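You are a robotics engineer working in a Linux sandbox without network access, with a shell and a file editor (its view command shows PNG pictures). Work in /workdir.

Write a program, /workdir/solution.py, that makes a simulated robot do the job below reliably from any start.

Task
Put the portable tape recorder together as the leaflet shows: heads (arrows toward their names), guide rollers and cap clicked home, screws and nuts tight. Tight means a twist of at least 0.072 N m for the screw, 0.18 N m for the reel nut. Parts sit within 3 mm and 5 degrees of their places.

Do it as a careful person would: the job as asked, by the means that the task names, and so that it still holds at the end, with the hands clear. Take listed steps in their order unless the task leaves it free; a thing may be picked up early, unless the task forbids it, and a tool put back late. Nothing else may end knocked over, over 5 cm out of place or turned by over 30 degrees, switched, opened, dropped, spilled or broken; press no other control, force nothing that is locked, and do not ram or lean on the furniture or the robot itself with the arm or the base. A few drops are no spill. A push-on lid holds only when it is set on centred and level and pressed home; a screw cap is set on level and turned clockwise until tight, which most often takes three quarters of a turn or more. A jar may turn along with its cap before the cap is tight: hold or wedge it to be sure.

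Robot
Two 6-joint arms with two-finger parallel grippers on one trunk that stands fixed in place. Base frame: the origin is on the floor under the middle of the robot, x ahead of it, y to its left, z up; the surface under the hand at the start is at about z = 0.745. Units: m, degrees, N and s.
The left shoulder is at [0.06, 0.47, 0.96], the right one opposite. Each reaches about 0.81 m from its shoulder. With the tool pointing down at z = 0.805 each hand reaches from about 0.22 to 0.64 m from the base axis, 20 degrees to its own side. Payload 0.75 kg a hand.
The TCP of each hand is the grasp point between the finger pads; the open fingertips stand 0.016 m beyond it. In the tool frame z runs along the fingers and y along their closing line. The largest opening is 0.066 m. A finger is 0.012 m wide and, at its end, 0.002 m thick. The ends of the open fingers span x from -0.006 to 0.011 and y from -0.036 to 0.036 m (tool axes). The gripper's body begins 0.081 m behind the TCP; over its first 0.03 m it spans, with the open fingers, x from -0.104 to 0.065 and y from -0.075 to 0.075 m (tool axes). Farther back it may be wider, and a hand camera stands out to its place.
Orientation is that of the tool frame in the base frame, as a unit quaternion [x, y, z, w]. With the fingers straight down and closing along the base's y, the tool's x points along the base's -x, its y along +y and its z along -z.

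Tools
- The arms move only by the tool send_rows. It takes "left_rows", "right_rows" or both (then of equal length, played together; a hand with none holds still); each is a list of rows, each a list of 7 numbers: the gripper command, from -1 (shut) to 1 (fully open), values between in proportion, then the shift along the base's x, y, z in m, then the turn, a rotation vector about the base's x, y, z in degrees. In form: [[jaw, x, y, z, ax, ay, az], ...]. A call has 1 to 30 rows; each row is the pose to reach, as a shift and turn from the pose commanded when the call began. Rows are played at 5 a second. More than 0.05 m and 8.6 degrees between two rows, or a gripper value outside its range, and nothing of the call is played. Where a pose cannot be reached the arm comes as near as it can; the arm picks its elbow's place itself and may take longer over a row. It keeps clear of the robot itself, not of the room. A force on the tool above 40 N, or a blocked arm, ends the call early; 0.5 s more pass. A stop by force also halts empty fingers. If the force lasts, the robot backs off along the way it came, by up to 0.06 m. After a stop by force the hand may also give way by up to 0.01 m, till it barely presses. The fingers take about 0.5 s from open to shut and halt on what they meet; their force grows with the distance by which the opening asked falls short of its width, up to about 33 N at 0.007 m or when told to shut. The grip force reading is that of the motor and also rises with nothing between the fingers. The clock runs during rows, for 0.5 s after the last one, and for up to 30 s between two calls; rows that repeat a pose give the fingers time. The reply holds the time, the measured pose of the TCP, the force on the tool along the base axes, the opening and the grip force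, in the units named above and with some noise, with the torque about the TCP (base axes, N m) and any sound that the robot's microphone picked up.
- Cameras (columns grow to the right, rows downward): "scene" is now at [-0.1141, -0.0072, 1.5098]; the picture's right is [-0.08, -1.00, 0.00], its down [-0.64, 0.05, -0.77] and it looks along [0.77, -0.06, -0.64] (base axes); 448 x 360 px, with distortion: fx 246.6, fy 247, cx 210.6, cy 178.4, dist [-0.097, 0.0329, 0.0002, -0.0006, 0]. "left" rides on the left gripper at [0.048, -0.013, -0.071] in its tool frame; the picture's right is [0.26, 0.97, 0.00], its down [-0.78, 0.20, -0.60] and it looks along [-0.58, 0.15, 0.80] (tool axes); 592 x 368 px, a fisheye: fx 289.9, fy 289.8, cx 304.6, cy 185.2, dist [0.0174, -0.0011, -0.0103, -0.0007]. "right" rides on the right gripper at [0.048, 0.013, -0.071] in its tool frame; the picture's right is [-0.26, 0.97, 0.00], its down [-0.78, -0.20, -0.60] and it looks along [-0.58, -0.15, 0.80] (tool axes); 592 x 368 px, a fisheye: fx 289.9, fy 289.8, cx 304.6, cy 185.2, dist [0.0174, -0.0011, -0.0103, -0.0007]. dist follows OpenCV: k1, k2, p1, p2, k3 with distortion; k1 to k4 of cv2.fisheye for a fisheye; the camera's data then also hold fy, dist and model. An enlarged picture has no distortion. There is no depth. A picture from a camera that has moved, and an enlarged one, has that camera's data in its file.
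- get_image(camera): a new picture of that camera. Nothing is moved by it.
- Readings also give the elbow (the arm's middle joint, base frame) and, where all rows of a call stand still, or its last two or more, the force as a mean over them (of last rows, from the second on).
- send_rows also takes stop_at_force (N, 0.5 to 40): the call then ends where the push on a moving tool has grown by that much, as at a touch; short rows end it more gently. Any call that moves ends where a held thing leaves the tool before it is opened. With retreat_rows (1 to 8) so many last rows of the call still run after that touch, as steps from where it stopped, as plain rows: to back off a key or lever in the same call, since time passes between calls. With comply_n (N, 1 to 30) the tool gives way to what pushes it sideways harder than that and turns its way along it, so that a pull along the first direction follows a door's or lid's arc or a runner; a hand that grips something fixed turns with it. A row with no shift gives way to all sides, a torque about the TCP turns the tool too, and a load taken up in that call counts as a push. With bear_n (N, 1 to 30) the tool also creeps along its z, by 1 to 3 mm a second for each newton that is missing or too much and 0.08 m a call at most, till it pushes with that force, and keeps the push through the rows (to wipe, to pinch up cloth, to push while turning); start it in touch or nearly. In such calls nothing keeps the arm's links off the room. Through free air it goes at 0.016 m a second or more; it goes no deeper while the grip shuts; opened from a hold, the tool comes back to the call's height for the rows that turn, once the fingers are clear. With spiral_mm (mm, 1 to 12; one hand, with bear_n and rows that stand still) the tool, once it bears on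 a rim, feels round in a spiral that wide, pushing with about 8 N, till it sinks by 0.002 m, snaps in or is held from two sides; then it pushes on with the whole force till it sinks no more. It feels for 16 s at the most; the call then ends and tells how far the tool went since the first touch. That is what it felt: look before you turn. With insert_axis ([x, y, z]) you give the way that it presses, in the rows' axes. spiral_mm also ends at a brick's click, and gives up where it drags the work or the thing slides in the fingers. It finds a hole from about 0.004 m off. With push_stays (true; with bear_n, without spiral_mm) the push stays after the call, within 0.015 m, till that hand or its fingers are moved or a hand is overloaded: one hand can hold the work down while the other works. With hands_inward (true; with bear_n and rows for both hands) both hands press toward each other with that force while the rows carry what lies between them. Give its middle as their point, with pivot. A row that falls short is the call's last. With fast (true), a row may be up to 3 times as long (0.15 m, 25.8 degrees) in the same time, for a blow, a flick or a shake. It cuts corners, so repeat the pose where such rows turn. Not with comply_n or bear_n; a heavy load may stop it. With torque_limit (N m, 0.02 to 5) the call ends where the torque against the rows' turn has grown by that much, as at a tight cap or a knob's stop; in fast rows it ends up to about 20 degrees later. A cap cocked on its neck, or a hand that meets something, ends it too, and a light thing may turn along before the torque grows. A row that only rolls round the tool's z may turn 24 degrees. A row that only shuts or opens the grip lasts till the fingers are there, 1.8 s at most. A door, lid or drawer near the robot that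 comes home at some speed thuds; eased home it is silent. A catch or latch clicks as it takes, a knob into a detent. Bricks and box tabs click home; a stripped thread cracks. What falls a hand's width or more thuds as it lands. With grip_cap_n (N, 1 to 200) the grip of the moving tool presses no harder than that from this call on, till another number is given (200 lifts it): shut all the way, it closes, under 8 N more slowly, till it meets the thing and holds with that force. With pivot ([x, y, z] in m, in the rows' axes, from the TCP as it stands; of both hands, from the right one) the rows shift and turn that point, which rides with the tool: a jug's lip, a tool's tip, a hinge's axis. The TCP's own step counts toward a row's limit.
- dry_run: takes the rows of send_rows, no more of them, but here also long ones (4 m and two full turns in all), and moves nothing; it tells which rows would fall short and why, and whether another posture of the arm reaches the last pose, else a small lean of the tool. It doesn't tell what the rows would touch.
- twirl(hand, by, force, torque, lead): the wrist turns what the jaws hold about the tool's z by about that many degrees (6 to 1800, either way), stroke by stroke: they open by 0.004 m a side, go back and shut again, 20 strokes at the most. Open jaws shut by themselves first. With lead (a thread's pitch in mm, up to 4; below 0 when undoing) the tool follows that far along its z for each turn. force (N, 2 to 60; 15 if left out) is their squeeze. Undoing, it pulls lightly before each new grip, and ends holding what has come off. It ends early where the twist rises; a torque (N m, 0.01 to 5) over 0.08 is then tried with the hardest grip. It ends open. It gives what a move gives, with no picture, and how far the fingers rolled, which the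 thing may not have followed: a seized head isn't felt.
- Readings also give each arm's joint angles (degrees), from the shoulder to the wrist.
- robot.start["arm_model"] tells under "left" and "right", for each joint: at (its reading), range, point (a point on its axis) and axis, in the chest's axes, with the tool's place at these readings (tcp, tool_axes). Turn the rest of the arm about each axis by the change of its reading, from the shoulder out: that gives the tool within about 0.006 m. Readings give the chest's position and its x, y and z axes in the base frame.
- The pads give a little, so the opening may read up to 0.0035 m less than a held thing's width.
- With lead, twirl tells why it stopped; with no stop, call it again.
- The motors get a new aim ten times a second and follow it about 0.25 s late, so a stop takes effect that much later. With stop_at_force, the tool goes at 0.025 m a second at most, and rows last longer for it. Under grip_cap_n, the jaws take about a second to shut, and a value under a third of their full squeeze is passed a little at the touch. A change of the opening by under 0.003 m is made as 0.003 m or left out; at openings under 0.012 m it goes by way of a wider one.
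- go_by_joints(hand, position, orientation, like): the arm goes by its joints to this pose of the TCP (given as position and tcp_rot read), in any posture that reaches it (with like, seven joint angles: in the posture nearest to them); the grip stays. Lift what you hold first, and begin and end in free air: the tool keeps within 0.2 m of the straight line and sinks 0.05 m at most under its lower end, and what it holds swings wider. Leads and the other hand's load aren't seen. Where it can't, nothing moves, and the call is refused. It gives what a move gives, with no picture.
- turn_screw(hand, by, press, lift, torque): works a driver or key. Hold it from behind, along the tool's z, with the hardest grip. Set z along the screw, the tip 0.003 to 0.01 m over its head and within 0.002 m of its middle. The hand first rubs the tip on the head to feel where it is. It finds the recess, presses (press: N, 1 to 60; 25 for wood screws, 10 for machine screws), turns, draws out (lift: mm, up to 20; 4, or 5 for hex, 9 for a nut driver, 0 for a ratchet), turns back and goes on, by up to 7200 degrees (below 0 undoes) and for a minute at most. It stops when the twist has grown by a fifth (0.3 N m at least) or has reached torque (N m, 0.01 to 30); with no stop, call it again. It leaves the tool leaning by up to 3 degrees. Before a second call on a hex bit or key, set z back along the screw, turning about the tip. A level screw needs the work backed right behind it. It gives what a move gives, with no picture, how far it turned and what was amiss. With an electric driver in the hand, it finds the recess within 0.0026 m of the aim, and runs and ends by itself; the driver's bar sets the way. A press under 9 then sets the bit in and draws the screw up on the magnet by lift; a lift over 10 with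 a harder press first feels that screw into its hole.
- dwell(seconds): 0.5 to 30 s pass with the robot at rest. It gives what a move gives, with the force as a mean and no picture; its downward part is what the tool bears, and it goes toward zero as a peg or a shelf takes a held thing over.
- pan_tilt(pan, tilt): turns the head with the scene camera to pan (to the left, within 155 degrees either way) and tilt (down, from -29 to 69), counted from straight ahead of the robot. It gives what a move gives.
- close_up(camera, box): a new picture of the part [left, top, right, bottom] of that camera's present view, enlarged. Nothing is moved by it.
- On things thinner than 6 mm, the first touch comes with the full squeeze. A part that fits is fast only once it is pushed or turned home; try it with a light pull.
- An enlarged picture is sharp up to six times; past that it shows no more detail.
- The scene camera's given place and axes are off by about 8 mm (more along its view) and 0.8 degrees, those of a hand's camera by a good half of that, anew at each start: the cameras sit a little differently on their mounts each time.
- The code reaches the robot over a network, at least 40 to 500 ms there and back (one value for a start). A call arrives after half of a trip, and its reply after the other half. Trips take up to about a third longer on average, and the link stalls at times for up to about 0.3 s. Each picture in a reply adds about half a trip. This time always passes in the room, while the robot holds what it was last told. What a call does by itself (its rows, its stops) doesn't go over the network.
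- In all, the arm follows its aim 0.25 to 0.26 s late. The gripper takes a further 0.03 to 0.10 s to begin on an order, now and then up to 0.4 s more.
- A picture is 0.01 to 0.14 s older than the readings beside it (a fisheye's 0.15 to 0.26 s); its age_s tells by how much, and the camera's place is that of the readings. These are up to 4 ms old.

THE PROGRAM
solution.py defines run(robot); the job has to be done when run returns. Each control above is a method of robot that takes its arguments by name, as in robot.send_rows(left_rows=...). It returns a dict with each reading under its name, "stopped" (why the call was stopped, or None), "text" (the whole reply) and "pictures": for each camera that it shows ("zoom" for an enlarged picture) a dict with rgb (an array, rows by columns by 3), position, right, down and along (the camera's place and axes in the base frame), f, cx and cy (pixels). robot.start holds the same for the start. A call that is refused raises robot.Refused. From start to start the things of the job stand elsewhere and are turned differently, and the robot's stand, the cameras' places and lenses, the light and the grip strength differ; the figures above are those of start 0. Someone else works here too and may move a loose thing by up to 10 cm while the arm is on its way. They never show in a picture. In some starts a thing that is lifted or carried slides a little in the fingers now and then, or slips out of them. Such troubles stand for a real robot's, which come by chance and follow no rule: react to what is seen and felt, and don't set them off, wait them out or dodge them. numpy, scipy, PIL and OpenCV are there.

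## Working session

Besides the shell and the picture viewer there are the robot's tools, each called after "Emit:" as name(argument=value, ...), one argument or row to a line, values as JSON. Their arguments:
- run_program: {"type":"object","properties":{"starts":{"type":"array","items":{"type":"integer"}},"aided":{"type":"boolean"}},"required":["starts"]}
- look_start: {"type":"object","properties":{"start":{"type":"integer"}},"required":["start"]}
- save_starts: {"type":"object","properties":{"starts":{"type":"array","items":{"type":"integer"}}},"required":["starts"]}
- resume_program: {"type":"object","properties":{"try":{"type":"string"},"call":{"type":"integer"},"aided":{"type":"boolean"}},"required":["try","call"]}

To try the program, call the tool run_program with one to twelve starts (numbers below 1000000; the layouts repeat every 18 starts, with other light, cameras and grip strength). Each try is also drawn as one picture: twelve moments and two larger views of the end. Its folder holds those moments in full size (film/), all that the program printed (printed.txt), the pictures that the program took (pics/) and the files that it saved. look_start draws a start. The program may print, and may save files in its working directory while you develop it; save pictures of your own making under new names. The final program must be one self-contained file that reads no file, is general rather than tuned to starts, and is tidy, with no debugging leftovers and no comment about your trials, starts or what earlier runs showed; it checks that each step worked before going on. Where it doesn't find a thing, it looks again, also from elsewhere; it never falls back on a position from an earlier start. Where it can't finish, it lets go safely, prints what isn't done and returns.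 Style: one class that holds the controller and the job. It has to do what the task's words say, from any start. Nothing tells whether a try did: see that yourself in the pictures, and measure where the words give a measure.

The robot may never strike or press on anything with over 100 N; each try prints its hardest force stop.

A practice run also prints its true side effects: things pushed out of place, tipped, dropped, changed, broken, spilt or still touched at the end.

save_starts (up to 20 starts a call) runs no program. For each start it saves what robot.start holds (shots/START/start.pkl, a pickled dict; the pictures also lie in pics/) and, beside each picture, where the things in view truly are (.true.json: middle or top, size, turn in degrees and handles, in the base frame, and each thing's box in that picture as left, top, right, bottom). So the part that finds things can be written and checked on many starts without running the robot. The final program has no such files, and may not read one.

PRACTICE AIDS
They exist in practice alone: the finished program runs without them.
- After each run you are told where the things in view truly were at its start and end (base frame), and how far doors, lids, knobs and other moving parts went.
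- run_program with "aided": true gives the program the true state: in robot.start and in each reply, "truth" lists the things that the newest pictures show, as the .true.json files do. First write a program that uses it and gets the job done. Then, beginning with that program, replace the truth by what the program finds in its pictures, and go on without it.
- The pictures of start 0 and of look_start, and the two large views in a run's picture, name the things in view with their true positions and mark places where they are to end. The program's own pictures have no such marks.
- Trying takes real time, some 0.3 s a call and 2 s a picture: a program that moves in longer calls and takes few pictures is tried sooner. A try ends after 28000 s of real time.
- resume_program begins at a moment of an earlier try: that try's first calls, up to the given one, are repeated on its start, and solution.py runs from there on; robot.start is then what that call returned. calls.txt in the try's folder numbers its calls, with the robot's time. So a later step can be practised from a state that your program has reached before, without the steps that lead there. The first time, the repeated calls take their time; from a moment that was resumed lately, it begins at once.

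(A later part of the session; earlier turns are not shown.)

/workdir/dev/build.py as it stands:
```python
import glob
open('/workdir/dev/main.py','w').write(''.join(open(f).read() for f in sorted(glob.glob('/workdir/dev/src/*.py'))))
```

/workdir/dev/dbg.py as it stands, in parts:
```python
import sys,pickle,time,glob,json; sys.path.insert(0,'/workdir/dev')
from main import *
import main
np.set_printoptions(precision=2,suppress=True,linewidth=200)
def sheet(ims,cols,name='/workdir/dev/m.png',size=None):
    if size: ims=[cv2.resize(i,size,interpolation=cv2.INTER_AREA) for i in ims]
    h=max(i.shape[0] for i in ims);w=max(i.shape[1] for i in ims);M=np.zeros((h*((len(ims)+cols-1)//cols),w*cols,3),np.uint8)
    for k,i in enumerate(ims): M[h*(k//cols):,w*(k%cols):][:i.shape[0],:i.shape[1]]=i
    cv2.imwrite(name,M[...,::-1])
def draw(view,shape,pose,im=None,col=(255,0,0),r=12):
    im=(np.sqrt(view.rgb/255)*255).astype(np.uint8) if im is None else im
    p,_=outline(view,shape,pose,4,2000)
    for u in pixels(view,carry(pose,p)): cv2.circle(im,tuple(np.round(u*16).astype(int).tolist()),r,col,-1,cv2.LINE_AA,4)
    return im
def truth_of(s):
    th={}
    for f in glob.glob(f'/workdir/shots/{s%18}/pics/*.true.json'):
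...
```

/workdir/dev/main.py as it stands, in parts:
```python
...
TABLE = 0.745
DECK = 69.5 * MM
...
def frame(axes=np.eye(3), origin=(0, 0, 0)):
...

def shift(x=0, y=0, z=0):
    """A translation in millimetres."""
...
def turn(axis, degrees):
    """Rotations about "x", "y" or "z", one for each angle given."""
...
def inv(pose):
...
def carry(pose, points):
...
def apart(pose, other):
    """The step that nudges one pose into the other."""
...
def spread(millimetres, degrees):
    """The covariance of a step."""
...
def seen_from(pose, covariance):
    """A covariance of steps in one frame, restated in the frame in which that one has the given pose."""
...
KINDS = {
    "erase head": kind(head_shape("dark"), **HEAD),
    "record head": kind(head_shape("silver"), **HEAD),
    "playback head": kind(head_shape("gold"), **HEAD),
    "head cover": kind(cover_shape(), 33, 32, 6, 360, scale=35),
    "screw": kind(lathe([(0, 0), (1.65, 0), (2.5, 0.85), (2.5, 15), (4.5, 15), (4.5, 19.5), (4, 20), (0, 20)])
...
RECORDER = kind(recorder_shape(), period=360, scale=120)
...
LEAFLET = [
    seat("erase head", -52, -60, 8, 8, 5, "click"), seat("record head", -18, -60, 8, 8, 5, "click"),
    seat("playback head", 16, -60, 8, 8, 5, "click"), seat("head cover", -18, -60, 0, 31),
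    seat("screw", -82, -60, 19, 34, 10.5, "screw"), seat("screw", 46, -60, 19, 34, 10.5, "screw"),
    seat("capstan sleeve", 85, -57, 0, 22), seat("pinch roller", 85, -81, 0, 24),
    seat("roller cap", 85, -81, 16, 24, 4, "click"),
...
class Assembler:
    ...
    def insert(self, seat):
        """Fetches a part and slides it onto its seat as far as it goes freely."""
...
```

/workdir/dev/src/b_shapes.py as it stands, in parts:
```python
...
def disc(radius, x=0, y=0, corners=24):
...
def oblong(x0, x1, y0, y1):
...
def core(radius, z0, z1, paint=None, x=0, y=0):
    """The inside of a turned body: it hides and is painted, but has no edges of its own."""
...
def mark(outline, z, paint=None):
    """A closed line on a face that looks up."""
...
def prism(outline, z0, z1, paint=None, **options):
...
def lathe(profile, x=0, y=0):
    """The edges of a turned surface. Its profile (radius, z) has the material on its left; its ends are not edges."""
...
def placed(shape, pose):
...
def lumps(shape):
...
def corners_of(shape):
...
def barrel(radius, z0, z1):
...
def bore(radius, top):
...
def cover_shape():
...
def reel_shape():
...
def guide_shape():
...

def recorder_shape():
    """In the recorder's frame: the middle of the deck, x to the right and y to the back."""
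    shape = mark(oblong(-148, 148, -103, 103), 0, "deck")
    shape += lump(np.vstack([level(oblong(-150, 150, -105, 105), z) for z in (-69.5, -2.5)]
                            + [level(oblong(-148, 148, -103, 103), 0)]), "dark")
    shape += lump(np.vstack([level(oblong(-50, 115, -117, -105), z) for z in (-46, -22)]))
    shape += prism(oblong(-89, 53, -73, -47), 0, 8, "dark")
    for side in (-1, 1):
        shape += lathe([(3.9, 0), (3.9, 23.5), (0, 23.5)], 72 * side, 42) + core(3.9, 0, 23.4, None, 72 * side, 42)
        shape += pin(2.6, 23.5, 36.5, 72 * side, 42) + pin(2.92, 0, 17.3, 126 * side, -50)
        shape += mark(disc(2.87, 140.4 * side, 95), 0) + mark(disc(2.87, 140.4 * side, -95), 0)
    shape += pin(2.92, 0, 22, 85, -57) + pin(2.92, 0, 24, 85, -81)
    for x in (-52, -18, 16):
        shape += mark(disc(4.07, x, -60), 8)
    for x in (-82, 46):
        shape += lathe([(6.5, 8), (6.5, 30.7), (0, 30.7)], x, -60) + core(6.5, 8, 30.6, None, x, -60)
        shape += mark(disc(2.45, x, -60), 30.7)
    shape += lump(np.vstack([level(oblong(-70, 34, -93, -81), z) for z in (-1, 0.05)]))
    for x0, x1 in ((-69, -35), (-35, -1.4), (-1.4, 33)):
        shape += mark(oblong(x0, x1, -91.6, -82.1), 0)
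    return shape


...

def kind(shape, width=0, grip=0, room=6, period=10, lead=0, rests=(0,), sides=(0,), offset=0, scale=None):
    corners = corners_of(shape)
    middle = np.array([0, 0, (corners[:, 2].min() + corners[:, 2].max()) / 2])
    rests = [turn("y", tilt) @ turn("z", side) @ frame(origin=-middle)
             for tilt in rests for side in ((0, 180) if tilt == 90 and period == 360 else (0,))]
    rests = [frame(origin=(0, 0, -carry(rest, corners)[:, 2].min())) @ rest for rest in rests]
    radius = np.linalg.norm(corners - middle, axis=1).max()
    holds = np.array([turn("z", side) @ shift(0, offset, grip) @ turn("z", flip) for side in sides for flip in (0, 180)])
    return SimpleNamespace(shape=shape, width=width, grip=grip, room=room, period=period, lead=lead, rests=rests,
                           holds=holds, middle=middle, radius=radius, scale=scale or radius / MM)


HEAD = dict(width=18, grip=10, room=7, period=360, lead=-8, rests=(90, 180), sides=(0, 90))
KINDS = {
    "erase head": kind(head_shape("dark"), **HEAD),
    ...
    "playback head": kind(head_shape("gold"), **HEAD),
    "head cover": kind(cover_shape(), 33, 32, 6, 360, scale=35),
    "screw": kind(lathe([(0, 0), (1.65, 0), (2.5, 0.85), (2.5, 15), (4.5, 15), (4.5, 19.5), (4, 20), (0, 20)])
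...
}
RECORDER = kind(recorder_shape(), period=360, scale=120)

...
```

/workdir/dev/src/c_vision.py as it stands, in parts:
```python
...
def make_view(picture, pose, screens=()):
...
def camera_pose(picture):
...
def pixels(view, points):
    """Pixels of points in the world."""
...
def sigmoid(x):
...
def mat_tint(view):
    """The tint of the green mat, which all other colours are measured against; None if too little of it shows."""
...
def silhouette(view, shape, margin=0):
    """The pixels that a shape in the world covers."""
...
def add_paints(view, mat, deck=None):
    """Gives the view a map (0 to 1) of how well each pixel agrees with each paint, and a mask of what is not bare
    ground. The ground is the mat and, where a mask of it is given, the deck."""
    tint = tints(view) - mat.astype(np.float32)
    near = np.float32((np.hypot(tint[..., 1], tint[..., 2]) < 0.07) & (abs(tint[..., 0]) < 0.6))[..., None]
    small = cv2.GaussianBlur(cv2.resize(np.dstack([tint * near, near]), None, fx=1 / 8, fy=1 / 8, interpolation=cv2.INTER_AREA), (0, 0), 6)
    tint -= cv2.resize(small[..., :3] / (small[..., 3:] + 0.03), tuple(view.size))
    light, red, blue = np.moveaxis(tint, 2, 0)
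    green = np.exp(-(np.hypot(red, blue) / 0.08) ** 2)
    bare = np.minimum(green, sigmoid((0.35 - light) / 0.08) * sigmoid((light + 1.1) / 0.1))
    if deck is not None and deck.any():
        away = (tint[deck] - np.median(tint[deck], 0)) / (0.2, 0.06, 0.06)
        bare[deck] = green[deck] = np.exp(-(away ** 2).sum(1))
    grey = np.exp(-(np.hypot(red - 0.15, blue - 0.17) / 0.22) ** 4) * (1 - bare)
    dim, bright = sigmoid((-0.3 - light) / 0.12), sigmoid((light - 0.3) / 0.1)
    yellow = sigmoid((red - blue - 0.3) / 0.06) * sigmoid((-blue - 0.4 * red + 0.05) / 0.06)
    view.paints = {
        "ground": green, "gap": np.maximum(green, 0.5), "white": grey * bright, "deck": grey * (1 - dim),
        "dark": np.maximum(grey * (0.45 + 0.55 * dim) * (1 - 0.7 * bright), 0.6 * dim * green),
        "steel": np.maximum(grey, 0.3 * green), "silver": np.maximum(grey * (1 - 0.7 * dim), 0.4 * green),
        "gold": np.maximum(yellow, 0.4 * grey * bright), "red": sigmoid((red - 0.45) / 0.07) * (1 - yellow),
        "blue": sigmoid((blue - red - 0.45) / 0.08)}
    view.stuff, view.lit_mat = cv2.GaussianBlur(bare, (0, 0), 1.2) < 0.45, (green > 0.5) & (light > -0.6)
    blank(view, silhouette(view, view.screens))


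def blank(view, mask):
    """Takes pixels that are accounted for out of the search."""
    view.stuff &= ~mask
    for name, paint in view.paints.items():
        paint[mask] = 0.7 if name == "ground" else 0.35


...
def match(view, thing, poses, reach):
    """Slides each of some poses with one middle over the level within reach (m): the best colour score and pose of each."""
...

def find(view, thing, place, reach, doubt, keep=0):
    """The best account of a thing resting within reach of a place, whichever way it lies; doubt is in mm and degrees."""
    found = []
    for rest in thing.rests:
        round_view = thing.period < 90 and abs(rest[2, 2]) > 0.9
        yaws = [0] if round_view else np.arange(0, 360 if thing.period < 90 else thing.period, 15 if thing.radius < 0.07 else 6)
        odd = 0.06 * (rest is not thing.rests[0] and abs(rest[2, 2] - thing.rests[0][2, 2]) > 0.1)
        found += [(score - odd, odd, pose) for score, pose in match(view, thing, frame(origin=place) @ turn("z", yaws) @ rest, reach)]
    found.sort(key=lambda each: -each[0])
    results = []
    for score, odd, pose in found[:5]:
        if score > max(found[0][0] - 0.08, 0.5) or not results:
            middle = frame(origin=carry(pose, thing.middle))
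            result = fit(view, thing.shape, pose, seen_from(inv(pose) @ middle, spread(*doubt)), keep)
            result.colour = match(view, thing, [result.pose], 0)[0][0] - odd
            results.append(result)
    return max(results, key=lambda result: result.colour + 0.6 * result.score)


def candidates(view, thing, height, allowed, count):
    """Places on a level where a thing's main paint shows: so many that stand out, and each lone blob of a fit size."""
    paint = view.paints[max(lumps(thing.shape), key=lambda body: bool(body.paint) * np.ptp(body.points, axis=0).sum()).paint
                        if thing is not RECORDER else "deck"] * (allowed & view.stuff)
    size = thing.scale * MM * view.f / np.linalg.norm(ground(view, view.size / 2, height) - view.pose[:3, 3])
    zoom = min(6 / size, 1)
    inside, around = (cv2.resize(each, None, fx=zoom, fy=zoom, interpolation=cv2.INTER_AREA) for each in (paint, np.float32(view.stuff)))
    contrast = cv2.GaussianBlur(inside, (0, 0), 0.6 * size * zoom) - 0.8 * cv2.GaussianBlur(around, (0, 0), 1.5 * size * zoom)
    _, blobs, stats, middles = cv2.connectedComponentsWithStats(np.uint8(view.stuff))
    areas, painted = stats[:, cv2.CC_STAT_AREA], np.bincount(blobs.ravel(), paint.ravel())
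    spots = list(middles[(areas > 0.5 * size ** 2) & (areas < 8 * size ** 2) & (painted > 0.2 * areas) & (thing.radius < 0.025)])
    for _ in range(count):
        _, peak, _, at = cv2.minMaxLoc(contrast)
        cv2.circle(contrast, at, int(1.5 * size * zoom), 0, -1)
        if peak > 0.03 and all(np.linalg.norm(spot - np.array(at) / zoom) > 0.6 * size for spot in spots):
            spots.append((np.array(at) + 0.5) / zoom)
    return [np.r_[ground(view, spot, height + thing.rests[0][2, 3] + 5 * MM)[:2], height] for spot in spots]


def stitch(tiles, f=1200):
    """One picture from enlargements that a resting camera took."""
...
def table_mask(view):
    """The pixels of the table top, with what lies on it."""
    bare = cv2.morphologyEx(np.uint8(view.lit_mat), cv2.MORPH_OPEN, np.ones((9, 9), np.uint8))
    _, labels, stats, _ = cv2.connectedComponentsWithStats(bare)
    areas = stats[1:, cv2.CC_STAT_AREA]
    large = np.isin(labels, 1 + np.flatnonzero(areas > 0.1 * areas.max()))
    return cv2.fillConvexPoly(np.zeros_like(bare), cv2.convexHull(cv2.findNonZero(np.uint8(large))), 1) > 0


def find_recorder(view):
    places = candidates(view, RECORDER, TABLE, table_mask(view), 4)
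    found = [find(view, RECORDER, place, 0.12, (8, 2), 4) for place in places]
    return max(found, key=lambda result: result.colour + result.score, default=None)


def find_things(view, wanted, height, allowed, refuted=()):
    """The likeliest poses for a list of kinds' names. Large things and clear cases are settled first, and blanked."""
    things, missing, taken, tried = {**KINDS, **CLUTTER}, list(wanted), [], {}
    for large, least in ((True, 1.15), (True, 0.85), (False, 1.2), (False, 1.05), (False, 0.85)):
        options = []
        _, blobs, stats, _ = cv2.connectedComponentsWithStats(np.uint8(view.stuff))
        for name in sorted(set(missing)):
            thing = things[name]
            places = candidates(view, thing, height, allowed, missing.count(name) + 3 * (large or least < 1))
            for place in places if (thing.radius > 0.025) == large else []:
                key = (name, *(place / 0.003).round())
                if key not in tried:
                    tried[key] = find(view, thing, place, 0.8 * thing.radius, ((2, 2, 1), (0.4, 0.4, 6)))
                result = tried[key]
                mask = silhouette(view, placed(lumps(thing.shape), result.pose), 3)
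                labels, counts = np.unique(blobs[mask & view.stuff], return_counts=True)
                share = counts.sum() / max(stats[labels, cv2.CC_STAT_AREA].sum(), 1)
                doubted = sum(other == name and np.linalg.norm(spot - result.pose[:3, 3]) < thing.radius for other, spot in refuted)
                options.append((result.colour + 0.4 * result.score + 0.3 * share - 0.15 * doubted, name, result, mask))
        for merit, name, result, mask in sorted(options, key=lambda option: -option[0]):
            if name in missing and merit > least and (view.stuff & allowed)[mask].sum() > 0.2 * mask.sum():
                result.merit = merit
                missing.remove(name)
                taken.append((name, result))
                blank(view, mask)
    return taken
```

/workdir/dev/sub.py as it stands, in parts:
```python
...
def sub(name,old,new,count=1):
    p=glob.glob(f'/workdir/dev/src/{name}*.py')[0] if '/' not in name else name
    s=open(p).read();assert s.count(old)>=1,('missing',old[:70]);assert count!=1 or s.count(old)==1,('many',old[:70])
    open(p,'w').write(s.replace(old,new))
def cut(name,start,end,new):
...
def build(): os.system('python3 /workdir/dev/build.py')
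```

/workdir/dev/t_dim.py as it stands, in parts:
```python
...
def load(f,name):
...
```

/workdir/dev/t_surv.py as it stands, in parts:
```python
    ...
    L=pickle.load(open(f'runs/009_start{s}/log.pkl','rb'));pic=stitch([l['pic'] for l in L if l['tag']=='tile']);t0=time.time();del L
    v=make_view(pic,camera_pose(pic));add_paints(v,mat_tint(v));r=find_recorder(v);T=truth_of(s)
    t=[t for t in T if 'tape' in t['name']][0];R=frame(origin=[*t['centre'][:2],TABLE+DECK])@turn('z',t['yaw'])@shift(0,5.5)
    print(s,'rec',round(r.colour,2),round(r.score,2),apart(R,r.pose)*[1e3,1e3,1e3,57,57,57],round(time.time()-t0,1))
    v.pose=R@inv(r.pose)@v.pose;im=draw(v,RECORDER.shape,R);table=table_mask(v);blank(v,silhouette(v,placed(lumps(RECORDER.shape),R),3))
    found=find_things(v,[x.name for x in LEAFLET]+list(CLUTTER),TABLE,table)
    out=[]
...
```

View /tmp/m.png

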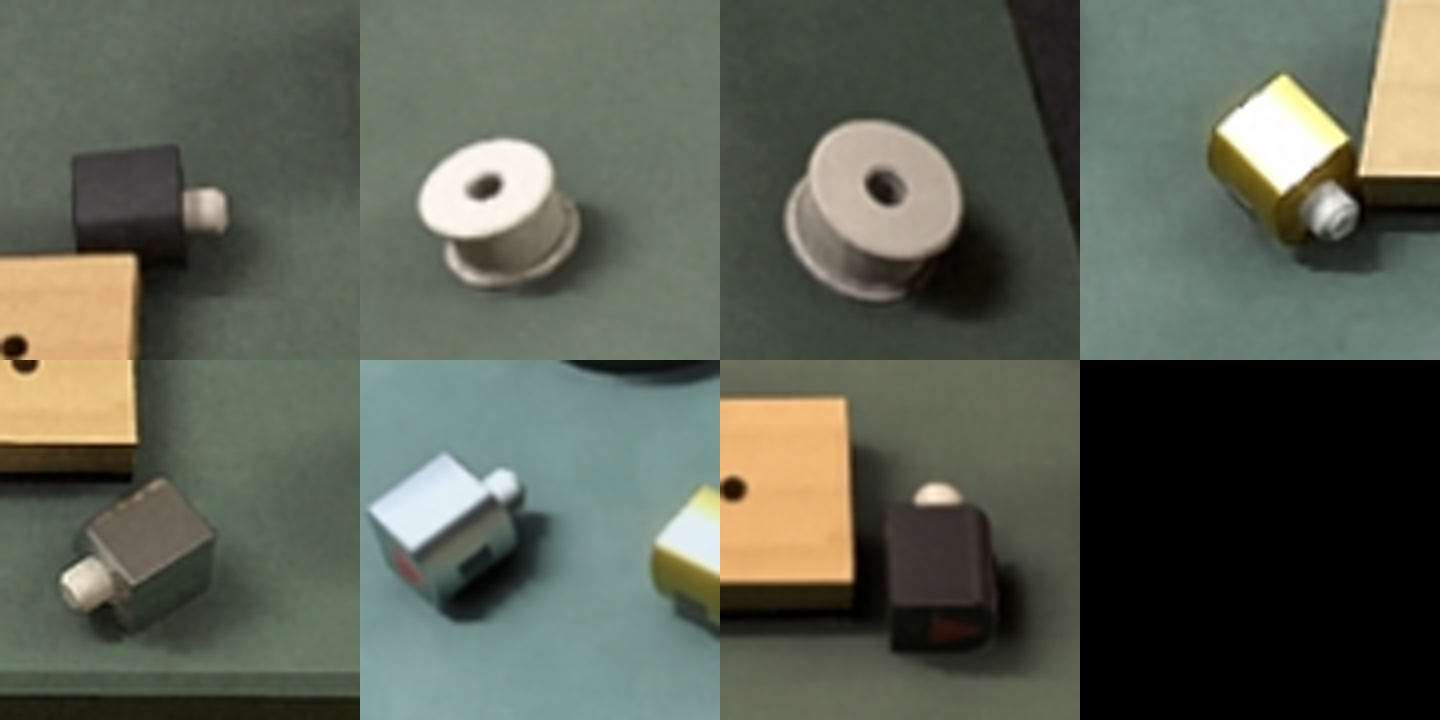

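```bash
cd /workdir; cat > /tmp/e.py <<'E'
import sys;sys.path.insert(0,'/workdir/dev')
from sub import *
cut('c_vision','    bare = np.minimum(green','def blank','''    bare = np.minimum(green, sigmoid((0.35 - light) / 0.08) * sigmoid((light + 1.1) / 0.1))
    if deck is not None and deck.any():
        away = (tint[deck] - np.median(tint[deck], 0)) / (0.2, 0.06, 0.06)
        bare[deck] = green[deck] = np.exp(-(away ** 2).sum(1))
    rough = sigmoid((cv2.GaussianBlur(abs(light - cv2.GaussianBlur(light, (0, 0), 2)), (0, 0), 1.5) - 0.05) / 0.01)
    grey = np.exp(-(np.hypot(red - 0.15, blue - 0.17) / 0.22) ** 4) * (1 - bare)
    dim, bright = sigmoid((-0.3 - light) / 0.12), sigmoid((light - 0.3) / 0.1)
    yellow = sigmoid((red - blue - 0.3) / 0.06) * sigmoid((-blue - 0.4 * red + 0.05) / 0.06)
    mirror = np.maximum(0.3, 0.7 * rough) * green
    view.paints = {
        "ground": green, "gap": np.maximum(green, 0.5), "white": grey * (0.5 - 0.3 * dim + 0.5 * bright), "deck": grey * (1 - dim),
        "dark": np.maximum(grey * (0.45 + 0.55 * dim) * (1 - 0.7 * bright), 0.6 * dim * green),
        "steel": np.maximum(grey, mirror), "silver": np.maximum(grey * (1 - 0.5 * dim), mirror + 0.1 * green),
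        "gold": np.maximum(yellow, 0.7 * grey * bright), "red": sigmoid((red - 0.45) / 0.07) * (1 - yellow),
        "blue": sigmoid((blue - red - 0.45) / 0.08)}
    view.stuff = cv2.GaussianBlur(bare * (1 - 0.8 * rough), (0, 0), 1.2) < 0.45
    view.lit_mat = (green > 0.5) & (light > -0.6)
    blank(view, silhouette(view, view.screens))


''')
sub('c_vision','def candidates(view, thing, height, allowed, count)','def candidates(view, thing, height, count)')
sub('c_vision','"deck"] * (allowed & view.stuff)','"deck"] * view.stuff')
sub('c_vision',' & (painted > 0.2 * areas) & (thing.radius < 0.025)])',' & (painted > 0.2 * areas)])')
sub('c_vision','''    places = candidates(view, RECORDER, TABLE, table_mask(view), 4)
''','''    places = candidates(view, RECORDER, TABLE, 3)
''')
sub('c_vision','def find_things(view, wanted, height, allowed, refuted=())','def find_things(view, wanted, height, refuted=())')
sub('c_vision','''            places = candidates(view, thing, height, allowed, missing.count(name) + 3 * (large or least < 1))
            for place in places if (thing.radius > 0.025) == large else []:''','''            count = missing.count(name) + 3 * (large or least < 1)
            for place in candidates(view, thing, height, count) if (thing.radius > 0.025) == large else []:''')
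sub('c_vision','(view.stuff & allowed)[mask].sum()','view.stuff[mask].sum()')
sub('c_vision','''        odd = 0.06 * (rest is not thing.rests[0] and abs(rest[2, 2] - thing.rests[0][2, 2]) > 0.1)
''','''        odd = 0.05 * (index >= thing.usual and (expected is None or expected[2, :3] @ rest[2, :3] < 0.97))
''')
sub('c_vision','    for rest in thing.rests:\n        round_view','    for index, rest in enumerate(thing.rests + thing.perches):\n        round_view')
sub('c_vision','def find(view, thing, place, reach, doubt, keep=0):','def find(view, thing, place, reach, doubt, keep=0, expected=None):')
cut('b_shapes','def kind(','KINDS = {','''def kind(shape, width=0, grip=0, room=6, bite=9, period=10, lead=0, rests=((0, 0),), perches=(), usual=1, sides=(0,),
         offset=0, scale=None):
    corners = corners_of(shape)
    middle = np.array([0, 0, (corners[:, 2].min() + corners[:, 2].max()) / 2])

    def lying(tilt, side):
        pose = turn("y", tilt) @ turn("z", side) @ frame(origin=-middle)
        return frame(origin=(0, 0, -carry(pose, corners)[:, 2].min())) @ pose

    radius = np.linalg.norm(corners - middle, axis=1).max()
    holds = np.array([turn("z", side) @ shift(0, offset, grip) @ turn("z", flip) for side in sides for flip in (0, 180)])
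    return SimpleNamespace(shape=shape, width=width, room=room, bite=bite, period=period, lead=lead, holds=holds,
                           rests=[lying(*each) for each in rests], perches=[lying(*each) for each in perches], usual=usual,
                           middle=middle, radius=radius, scale=scale or radius / MM)


UPRIGHT, LYING, INVERTED = (0, 0), (90, 0), (180, 0)
HEAD = dict(width=18, grip=8.5, room=7, bite=2, period=360, lead=-8, rests=(LYING, (90, 180), (90, -90), INVERTED),
            perches=((90, 90), (116, 0), (116, 180)), usual=2, sides=(0, 90))
''')
cut('b_shapes','    "head cover": kind(','RECORDER = kind','''    "head cover": kind(cover_shape(), 33, 32, period=360, scale=35),
    "screw": kind(screw_shape(), 9, 17.5, 3.3, rests=((81, 0),), perches=(INVERTED,), scale=7),
    "capstan sleeve": kind(lathe(barrel(7, 0, 20) + bore(3.3, 20)) + core(7, 0.5, 19.1, "gold")
                           + mark(disc(3.3), 19.2, "dark"), 14, 14, perches=(LYING,)),
    "pinch roller": kind(pinch_roller_shape(), 28, 9, perches=(LYING,)),
    "roller cap": kind(lathe(barrel(9, 0, 12) + [(0, 12)]) + core(9, 0.5, 11.3, "blue"), 18, 8, perches=(LYING, INVERTED)),
    "guide roller": kind(guide_shape(), 25, 14, 7, perches=(LYING,)),
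    "reel table": kind(lathe(barrel(27, 0, 14) + bore(4.3, 14)) + core(27, 0.5, 13.1, "dark"), 54, 9, 7),
    "empty reel": kind(reel_shape(), 8.5, 9, 7, period=120, sides=(-30,), offset=59.25),
    "reel nut": kind(lathe([(0, 5), (13.1, 5), (13.1, 15)] + bore(3.3, 15)) + core(13.1, 5, 14.8, "red")
                     + core(7, 0, 5, "red"), 26.5, 10.5, 7, perches=(LYING, INVERTED)),
}
CLUTTER = {
    "block": kind(prism(oblong(-100, 100, -18, 18), 0, 10, "gold"), period=180, scale=35),
    "screwdriver": kind(placed(lathe([(0, -50), (13, -50), (16, 0), (13, 50), (0, 50)]) + core(15, 30, 50, "red")
                               + core(16, -30, 30, "dark") + core(15, -50, -30, "red"), turn("y", 90)), period=180, scale=30),
}
''')
sub('b_shapes','def recorder_shape','''def screw_shape():
    return (lathe([(0, 0), (1.65, 0), (2.5, 0.85), (2.5, 15), (4.5, 15), (4.5, 19.5), (4, 20), (0, 20)])
            + core(2.5, 0.3, 15, "steel") + core(4.5, 15, 19.6, "steel"))


def pinch_roller_shape():
    return (lathe(barrel(14, 2, 14) + [(8.3, 14), (7.5, 13.2)]) + lathe(barrel(7.5, 13, 16)[2:] + bore(3.3, 16))
            + core(14, 2.5, 13.3, "dark") + core(7.5, 0, 15.1) + mark(disc(7.5), 15.2, "gold") + mark(disc(3.3), 15.2, "dark"))


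def recorder_shape''')
build()
sub('/workdir/dev/t_surv.py','r=find_recorder(v)','table=table_mask(v);blank(v,~table);r=find_recorder(v)')
sub('/workdir/dev/t_surv.py','table=table_mask(v);blank(v,sil','blank(v,sil')
sub('/workdir/dev/t_surv.py',',TABLE,table)',',TABLE)')
E
python3 /tmp/e.py
export OMP_NUM_THREADS=1; (python3 dev/t_surv.py 0 1 2 3 4 > /tmp/a.txt 2>&1 &) ; python3 dev/t_surv.py 5 6 7 8 9 > /tmp/b.txt 2>&1; sleep 20; cat /tmp/a.txt /tmp/b.txt | cut -c1-400
```

```text
Still running in the background as job /tmp/bash_jobs.1000/b9225d3c4953 (pid 5718).
```

```bash
sleep 30; cat /tmp/a.txt /tmp/b.txt | cut -c1-400; ps aux | grep t_surv | head; uptime
```

```text
0 rec 0.75 0.86 [ 6.16  7.62 21.83  0.76 -0.56 -0.49] 17.8
   19 block:1.54/-1 reble:1.50/2 reble:1.47/2 emeel:1.40/3 emeel:1.39/2 hever:1.18/1 scver:1.10/-1 piler:1.43/2 guler:1.41/3 plead:1.40/2 rocap:1.39/1 renut:1.37/-1 renut:1.35/-1 screw:1.35/3 guler:1.34/1 eread:1.30/2 screw:1.28/1 reead:1.27/3 caeve:1.27/4 153.8 294
1 rec 0.76 0.81 [-13.33  -4.63 -32.23  -1.1    1.02   0.79] 11.6
   18 block:1.54/-1 reble:1.48/1 emeel:1.43/2 reble:1.41/4 hever:1.32/3 scver:1.08/-1 renut:1.41/-1 rocap:1.40/2 renut:1.38/-1 piler:1.36/3 plead:1.36/3 guler:1.34/3 guler:1.34/1 screw:1.33/2 caeve:1.33/2 reead:1.28/3 screw:1.24/4 eread:1.20/2 131.2 306
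2 rec 0.75 0.79 [ 2.16 -1.43 -2.27 -0.22  0.03  0.91] 13.3
   18 block:1.44/-1 reble:1.43/0 reble:1.43/0 emeel:1.40/0 emeel:1.38/0 hever:1.09/1 scver:0.95/-1 plead:1.41/1 rocap:1.38/0 renut:1.36/1 guler:1.34/0 screw:1.34/1 screw:1.29/0 guler:1.29/0 caeve:1.20/-1 reead:1.20/1 eread:1.10/0 renut:0.87/505 117.5 318
3 rec 0.75 0.87 [ 7.97 -3.11 -2.26 -0.53  0.13 -0.93] 14.9
   18 reble:1.45/3 block:1.45/-1 emeel:1.42/3 emeel:1.34/1 reble:1.30/2 hever:1.20/1 piler:1.42/1 rocap:1.38/3 renut:1.38/-1 eread:1.38/3 renut:1.38/-1 screw:1.33/2 caeve:1.33/2 guler:1.32/1 reead:1.31/2 screw:1.30/3 guler:1.28/3 plead:0.86/2 145.1 318
4 rec 0.82 0.8 [ 8.82  5.88  1.53 -0.46 -0.66  0.27] 7.4
   18 reble:1.50/3 reble:1.46/1 block:1.46/-1 emeel:1.40/2 emeel:1.40/1 hever:1.15/1 scver:0.97/-1 piler:1.43/1 rocap:1.41/1 plead:1.40/1 guler:1.39/1 renut:1.38/2 screw:1.37/664 renut:1.37/623 eread:1.33/1 screw:1.31/1 guler:1.27/3 caeve:1.24/1 136.6 318
5 rec 0.77 0.84 [-5.97 -5.97 -2.2  -0.05  0.35  0.38] 14.2
   18 reble:1.46/1 block:1.44/-1 emeel:1.41/0 reble:1.38/1 emeel:1.38/0 hever:1.10/1 piler:1.43/0 renut:1.37/-1 caeve:1.32/1 plead:1.31/1 screw:1.28/1 guler:1.26/1 screw:1.26/2 guler:1.25/1 reead:1.22/2 eread:1.14/1 rocap:1.10/1 renut:1.02/-1 150.8 294
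6 rec 0.7 0.84 [-17.22   4.59  -2.46   0.1    0.66   0.34] 12.2
   18 reble:1.46/1 emeel:1.41/0 reble:1.37/1 emeel:1.36/1 block:1.34/-1 hever:1.11/1 piler:1.32/0 renut:1.32/-1 renut:1.28/-1 guler:1.28/2 eread:1.27/1 guler:1.20/1 screw:1.15/2 rocap:1.15/1 plead:1.11/1 caeve:1.08/1 screw:1.04/195 reead:0.95/10 151.5 296
7 rec 0.77 0.89 [ 16.32 -11.59  -1.48  -0.43   0.18  -0.63] 12.9
   19 reble:1.54/0 block:1.50/-1 reble:1.45/1 emeel:1.43/1 emeel:1.39/1 hever:1.23/1 scver:1.14/-1 screw:1.44/1 piler:1.43/1 renut:1.41/-1 rocap:1.39/1 eread:1.38/1 guler:1.37/1 renut:1.33/-1 caeve:1.32/1 guler:1.30/0 reead:1.28/1 screw:1.27/2 plead:1.09/0 144.0 298
8 rec 0.74 0.86 [-2.02  4.62 -2.83  0.16  0.25  1.02] 18.3
   19 reble:1.51/1 block:1.46/-1 emeel:1.44/2 emeel:1.43/2 reble:1.39/2 hever:1.33/1 scver:1.07/-1 renut:1.38/-1 rocap:1.38/2 plead:1.38/1 piler:1.35/2 caeve:1.35/1 reead:1.33/2 renut:1.33/-1 guler:1.29/2 screw:1.22/2 screw:1.21/0 eread:1.17/5 guler:1.03/1 143.6 298
9 rec 0.73 0.86 [  2.25 -11.96  -0.64  -0.38  -0.47   0.97] 14.4
   19 reble:1.50/3 block:1.47/-1 reble:1.43/2 emeel:1.42/3 emeel:1.41/2 hever:1.29/3 scver:1.07/-1 piler:1.40/3 rocap:1.40/2 guler:1.37/3 plead:1.36/2 caeve:1.35/2 renut:1.33/-1 renut:1.31/-1 eread:1.28/3 guler:1.26/4 reead:1.24/4 screw:1.23/2 screw:1.21/4 131.4 308
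agent     5855  0.0  0.0   4320  2644 ?        S    12:52   0:00 grep t_surv
 12:52:25 up  6:46,  0 users,  load average: 0.00, 0.26, 0.82
```

```bash
cd /workdir; cat > /tmp/mm.py <<'E'
import cv2,numpy as np,sys
ims=[cv2.imread(f'/tmp/s{s}.png') for s in sys.argv[1:]]
ims=[i[int(.05*i.shape[0]):,int(.17*i.shape[1]):int(.85*i.shape[1])] for i in ims]
ims=[cv2.resize(i,(950,int(i.shape[0]*950/i.shape[1])),interpolation=cv2.INTER_AREA) for i in ims]
h=max(i.shape[0] for i in ims);ims=[np.pad(i,((0,h-i.shape[0]),(0,0),(0,0))) for i in ims]+[np.zeros((h,950,3),np.uint8)]*(len(ims)%2)
cv2.imwrite('/tmp/m.png',np.vstack([np.hstack(ims[k:k+2]) for k in range(0,len(ims),2)]))
E
python3 /tmp/mm.py 1 2 4 6
```

```text
(no output)
```

View /tmp/m.png

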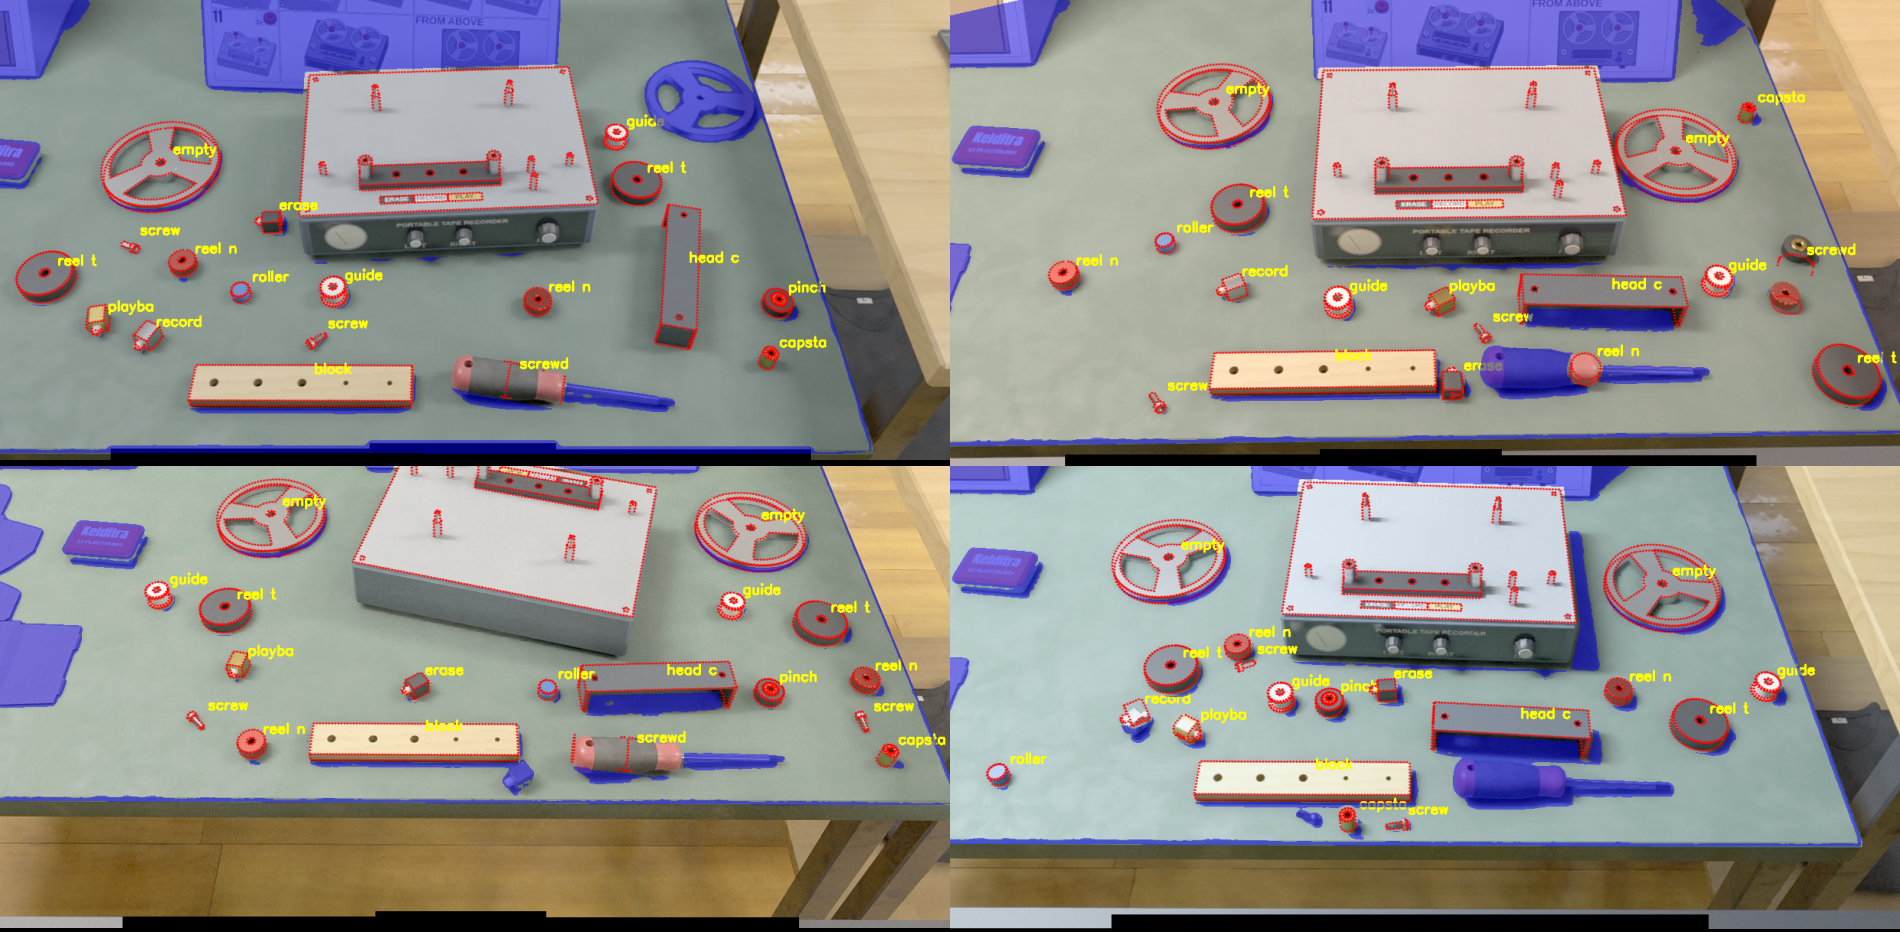

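```bash
cd /workdir; cat > /tmp/e.py <<'E'
import sys;sys.path.insert(0,'/workdir/dev')
from sub import *
cut('c_vision','def find(','def candidates','''def find(view, thing, rests, place, reach, doubt, keep=0, expected=None):
    """The best account of a thing in one of some rests within reach of a place; doubt is in mm and degrees."""
    found, results = [], []
    for index, rest in enumerate(rests):
        round_view = thing.period < 90 and abs(rest[2, 2]) > 0.9
        yaws = [0] if round_view else np.arange(0, 360 if thing.period < 90 else thing.period, 15 if thing.radius < 0.07 else 6)
        odd = 0.05 * (index >= thing.usual if expected is None else expected[2, :3] @ rest[2, :3] < 0.97) * (thing.period > 90)
        odd += 0.05 * (index >= len(thing.rests))
        found += [(score - odd, odd, pose) for score, pose in match(view, thing, frame(origin=place) @ turn("z", yaws) @ rest, reach)]
    found.sort(key=lambda each: -each[0])
    for score, odd, pose in found:
        if results and (score < max(found[0][0] - 0.1, 0.5) or len(results) > 5):
            break
        if all(np.linalg.norm(apart(pose, other.pose)[3:]) > 0.2 for other in results):
            middle = frame(origin=carry(pose, thing.middle))
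            result = fit(view, thing.shape, pose, seen_from(inv(pose) @ middle, spread(*doubt)), keep)
            result.colour = match(view, thing, [result.pose], 0)[0][0] - odd
            results.append(result)
    return max(results, key=lambda result: result.colour + 0.6 * result.score)


''')
sub('c_vision','''    view.stuff &= ~mask
''','''    view.stuff = cv2.morphologyEx(np.uint8(view.stuff & ~mask), cv2.MORPH_OPEN, cv2.getStructuringElement(cv2.MORPH_ELLIPSE, (5, 5))) > 0
''')
sub('c_vision','''    return cv2.fillConvexPoly(np.zeros_like(bare), cv2.convexHull(cv2.findNonZero(np.uint8(large))), 1) > 0''','''    hull = cv2.fillConvexPoly(np.zeros_like(bare), cv2.convexHull(cv2.findNonZero(np.uint8(large))), 1)
    return cv2.erode(hull, np.ones((7, 7), np.uint8)) > 0''')
sub('c_vision','find(view, RECORDER, place,','find(view, RECORDER, RECORDER.rests, place,')
cut('c_vision','def find_things',None,'''def find_things(view, wanted, height, refuted=()):
    """The likeliest poses for a list of kinds' names. Large things and clear cases are settled first, and blanked."""
    things, missing, taken, tried = {**KINDS, **CLUTTER}, list(wanted), [], {}
    large = sorted((name for name in things if things[name].radius > 0.025), key=lambda name: -things[name].radius)
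    small = sorted(set(things) - set(large), key=lambda name: (things[name].period, name))
    rounds = [([name], 1.25) for name in large] + [(large, 0.95)] + [([name], 1.27) for name in small] + [(small, 1.1), (small, 0.85)]
    for names, least in rounds:
        options, thorough = [], least < 1
        _, blobs, stats, _ = cv2.connectedComponentsWithStats(np.uint8(view.stuff))
        for name in (name for name in names if name in missing):
            thing = things[name]
            for place in candidates(view, thing, height, missing.count(name) + 3 * thorough):
                key = (name, thorough, *(place / 0.003).round())
                if key not in tried:
                    rests = thing.rests + thing.perches if thorough else thing.rests[:thing.usual]
                    tried[key] = find(view, thing, rests, place, 0.8 * thing.radius, ((2, 2, 1), (0.4, 0.4, 6)))
                result = tried[key]
                mask = silhouette(view, placed(lumps(thing.shape), result.pose), 3)
                labels, counts = np.unique(blobs[mask & view.stuff], return_counts=True)
                share = counts.sum() / max(stats[labels, cv2.CC_STAT_AREA].sum(), 1)
                doubted = sum(other == name and np.linalg.norm(spot - result.pose[:3, 3]) < thing.radius for other, spot in refuted)
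                result.merit = result.colour + 0.4 * result.score + 0.3 * share - 0.15 * doubted
                options += [(name, result, mask)] * int(result.merit > least)
        for name, result, mask in sorted(options, key=lambda option: -option[1].merit):
            if name in missing and view.stuff[mask].mean() > 0.3:
                missing.remove(name)
                taken.append((name, result))
                blank(view, mask)
    return taken
''')
cut('b_shapes','    "screwdriver": kind(','}\nRECORDER','''    "screwdriver": kind(placed(lathe([(3, -115), (3, -10), (12, -10), (16, 50), (15, 85), (0, 90)]) + core(3, -115, -10, "steel")
                               + core(14, -10, 15, "red") + core(16, 15, 75, "dark") + core(15, 75, 90, "red"), turn("y", 90)),
                        period=360, scale=30),
''')
build()
E
python3 /tmp/e.py
export OMP_NUM_THREADS=1; (python3 dev/t_surv.py 0 1 2 3 4 > /tmp/a.txt 2>&1 &) ; timeout 540 python3 dev/t_surv.py 5 6 7 8 9 > /tmp/b.txt 2>&1; sleep 10; cat /tmp/a.txt /tmp/b.txt | grep -v " rec " | cut -c1-400
```

```text
   19 block:1.54/-1 emeel:1.40/3 emeel:1.39/2 reble:1.50/2 reble:1.47/2 hever:1.19/1 scver:1.19/-1 guler:1.41/3 guler:1.34/1 piler:1.43/2 renut:1.37/-1 renut:1.36/-1 rocap:1.39/1 screw:1.35/3 screw:1.27/1 eread:1.30/2 plead:1.40/2 reead:1.27/2 caeve:1.27/4 79.8 293
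   18 block:1.54/-1 hever:1.31/3 emeel:1.43/2 reble:1.48/1 reble:1.41/4 scver:1.26/-1 caeve:1.33/2 guler:1.34/0 guler:1.33/3 piler:1.37/3 renut:1.41/-1 renut:1.38/-1 rocap:1.40/2 screw:1.33/2 plead:1.36/2 reead:1.28/2 screw:1.24/4 eread:1.19/2 68.4 309
   19 block:1.45/-1 emeel:1.40/0 emeel:1.38/1 reble:1.44/1 reble:1.43/0 scver:1.18/-1 hever:1.09/1 guler:1.34/0 guler:1.29/0 piler:1.34/1 renut:1.35/1 renut:1.34/695 rocap:1.39/0 screw:1.34/1 screw:1.27/1 plead:1.41/1 reead:1.22/1 caeve:1.21/-1 eread:1.10/0 63.9 321
   19 block:1.45/-1 emeel:1.42/3 emeel:1.34/1 reble:1.45/3 reble:1.30/2 scver:1.23/-1 hever:1.20/1 caeve:1.32/2 guler:1.32/1 guler:1.28/3 piler:1.42/1 renut:1.38/-1 renut:1.38/-1 rocap:1.38/3 screw:1.32/2 eread:1.38/3 reead:1.31/2 screw:1.26/3 plead:0.86/2 95.7 321
   19 block:1.45/-1 emeel:1.40/2 emeel:1.40/1 reble:1.49/2 reble:1.46/1 scver:1.19/-1 hever:1.15/1 guler:1.38/1 guler:1.27/3 piler:1.43/1 renut:1.39/2 renut:1.38/623 rocap:1.41/1 screw:1.36/664 screw:1.34/1 eread:1.33/1 plead:1.40/1 caeve:1.25/0 reead:0.85/496 94.5 321
   19 block:1.44/-1 emeel:1.41/0 emeel:1.38/1 reble:1.46/1 reble:1.39/1 scver:1.18/-1 hever:1.11/0 caeve:1.32/1 piler:1.42/0 renut:1.37/-1 rocap:1.36/1 screw:1.31/0 plead:1.31/1 guler:1.26/2 screw:1.25/2 guler:1.25/1 renut:1.24/-1 reead:1.23/1 eread:1.16/3 92.2 296
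   18 block:1.34/-1 emeel:1.41/0 emeel:1.37/1 reble:1.46/1 reble:1.37/1 hever:1.11/1 guler:1.28/1 piler:1.32/0 renut:1.32/-1 renut:1.28/-1 eread:1.27/1 guler:1.20/1 screw:1.19/1 rocap:1.15/1 plead:1.10/1 caeve:1.07/1 screw:0.97/267 reead:0.95/10 115.5 309
   19 block:1.50/-1 emeel:1.43/1 emeel:1.39/1 reble:1.54/1 reble:1.45/1 hever:1.23/1 scver:1.19/-1 caeve:1.32/1 guler:1.37/1 guler:1.31/1 piler:1.43/1 renut:1.41/-1 renut:1.33/-1 rocap:1.39/1 screw:1.42/1 eread:1.39/1 reead:1.28/1 screw:1.26/2 plead:1.09/0 90.6 309
   19 block:1.46/-1 hever:1.33/1 emeel:1.44/1 emeel:1.43/2 reble:1.51/1 reble:1.39/2 scver:1.19/-1 caeve:1.35/1 guler:1.29/2 guler:1.27/1 piler:1.36/2 renut:1.38/-1 renut:1.34/-1 rocap:1.38/2 plead:1.37/1 reead:1.33/1 screw:1.22/1 screw:1.21/2 eread:1.18/2 73.8 309
   19 block:1.47/-1 hever:1.28/3 emeel:1.42/3 emeel:1.41/2 reble:1.50/3 reble:1.43/2 scver:1.23/-1 caeve:1.35/2 guler:1.37/3 piler:1.40/3 renut:1.34/-1 renut:1.32/-1 rocap:1.40/2 eread:1.28/3 plead:1.36/2 guler:1.26/4 reead:1.24/4 screw:1.20/4 screw:1.20/3 75.9 309
```

```bash
cd /workdir; cat > /tmp/d.py <<'E'
import sys;sys.path.insert(0,'/workdir/dev')
from dbg import *
import cProfile,pstats
ims=[]
for s,name in ((1,'empty reel'),(4,'record head'),(6,'screw'),(6,'record head'),(3,'playback head')):
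    L=pickle.load(open(f'runs/009_start{s}/log.pkl','rb'));pic=stitch([l['pic'] for l in L if l['tag']=='tile']);del L
    v=make_view(pic,camera_pose(pic));add_paints(v,mat_tint(v));blank(v,~table_mask(v));r=find_recorder(v);T=truth_of(s)
    t=[t for t in T if 'tape' in t['name']][0];R=frame(origin=[*t['centre'][:2],TABLE+DECK])@turn('z',t['yaw'])@shift(0,5.5)
    v.pose=R@inv(r.pose)@v.pose;blank(v,silhouette(v,placed(lumps(RECORDER.shape),R),3));find_things(v,['block'],TABLE)
    k=KINDS[name];C=np.array(candidates(v,k,TABLE,4))
    for t in T:
        if t['name']==name:
            d=np.linalg.norm(C[:,:2]-t['centre'][:2],axis=1);f=find(v,k,k.rests+k.perches,np.r_[t['centre'][:2],TABLE],.8*k.radius,((2,2,1),(.4,.4,6)))
            print(s,name,len(C),'nearest cand',d.min()*1e3,f.colour,f.score,(carry(f.pose,k.middle)-t['centre'])*1e3)
            u=pixels(v,np.array(t['centre'])).astype(int);h=int(max(45,k.radius*1700));im=draw(v,k.shape,f.pose,r=6);im[v.stuff,2]=255
            ims.append(cv2.resize(im[max(u[1]-h,0):u[1]+h,u[0]-h:u[0]+h],(360,360),interpolation=cv2.INTER_CUBIC))
sheet(ims,4,'/tmp/m.png')
p=cProfile.Profile();p.enable();find_things(v,[x.name for x in LEAFLET],TABLE);p.disable();pstats.Stats(p).sort_stats('cumtime').print_stats(16)
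E
OMP_NUM_THREADS=1 python3 /tmp/d.py 2>&1 | cut -c1-150 | grep -v '^$'
```

```text
1 empty reel 11 nearest cand 1.5096521713974504 0.822295069694519 0.8094802240119322 [ 1.89 -0.08  0.24]
1 empty reel 11 nearest cand 4.251566125970156 0.715562105178833 0.09186335392168503 [-40.1   62.34  -0.28]
4 record head 15 nearest cand 44.731530031470626 0.673740804195404 0.6555620346236727 [ 0.34  0.97 -0.11]
6 screw 9 nearest cand 4.288395211429116 0.716469407081604 0.4617680509524528 [-1.01 -0.    0.85]
6 screw 9 nearest cand 85.42046381090846 0.7512131929397583 0.5447535493136234 [-0.45 -0.47  0.72]
6 record head 12 nearest cand 6.58500017173491 0.6494088768959045 0.3407607750653112 [8.7  4.74 0.02]
3 playback head 9 nearest cand 1.392496923998757 0.5854917287826538 0.43057545423682736 [1.09 1.63 3.6 ]
         3345254 function calls in 55.458 seconds
   Ordered by: cumulative time
   List reduced from 234 to 16 due to restriction <16>
   ncalls  tottime  percall  cumtime  percall filename:lineno(function)
        1    0.158    0.158   55.458   55.458 /workdir/dev/main.py:794(find_things)
      113    0.021    0.000   54.561    0.483 /workdir/dev/main.py:725(find)
      647    0.428    0.001   48.461    0.075 /workdir/dev/main.py:703(match)
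    12726   44.456    0.003   44.456    0.003 {matchTemplate}
      469    0.016    0.000    5.679    0.012 /workdir/dev/main.py:608(fit)
      938    0.767    0.001    5.540    0.006 /workdir/dev/main.py:535(refine)
     4614    0.616    0.000    2.409    0.001 /workdir/dev/main.py:684(stencils)
     1876    0.375    0.000    1.870    0.001 /workdir/dev/main.py:471(outline)
     1876    0.515    0.000    1.182    0.001 /workdir/dev/main.py:519(probe)
    25296    0.047    0.000    0.845    0.000 /workdir/dev/main.py:42(inv)
     3752    0.421    0.000    0.824    0.000 /workdir/dev/main.py:457(hidden)
     3702    0.025    0.000    0.812    0.000 /workdir/dev/main.py:64(apart)
   142055    0.759    0.000    0.759    0.000 {method 'reduce' of 'numpy.ufunc' objects}
     3702    0.191    0.000    0.591    0.000 /workdir/dev/main.py:55(rotvec)
    27513    0.031    0.000    0.570    0.000 {method 'mean' of 'numpy.ndarray' objects}
```

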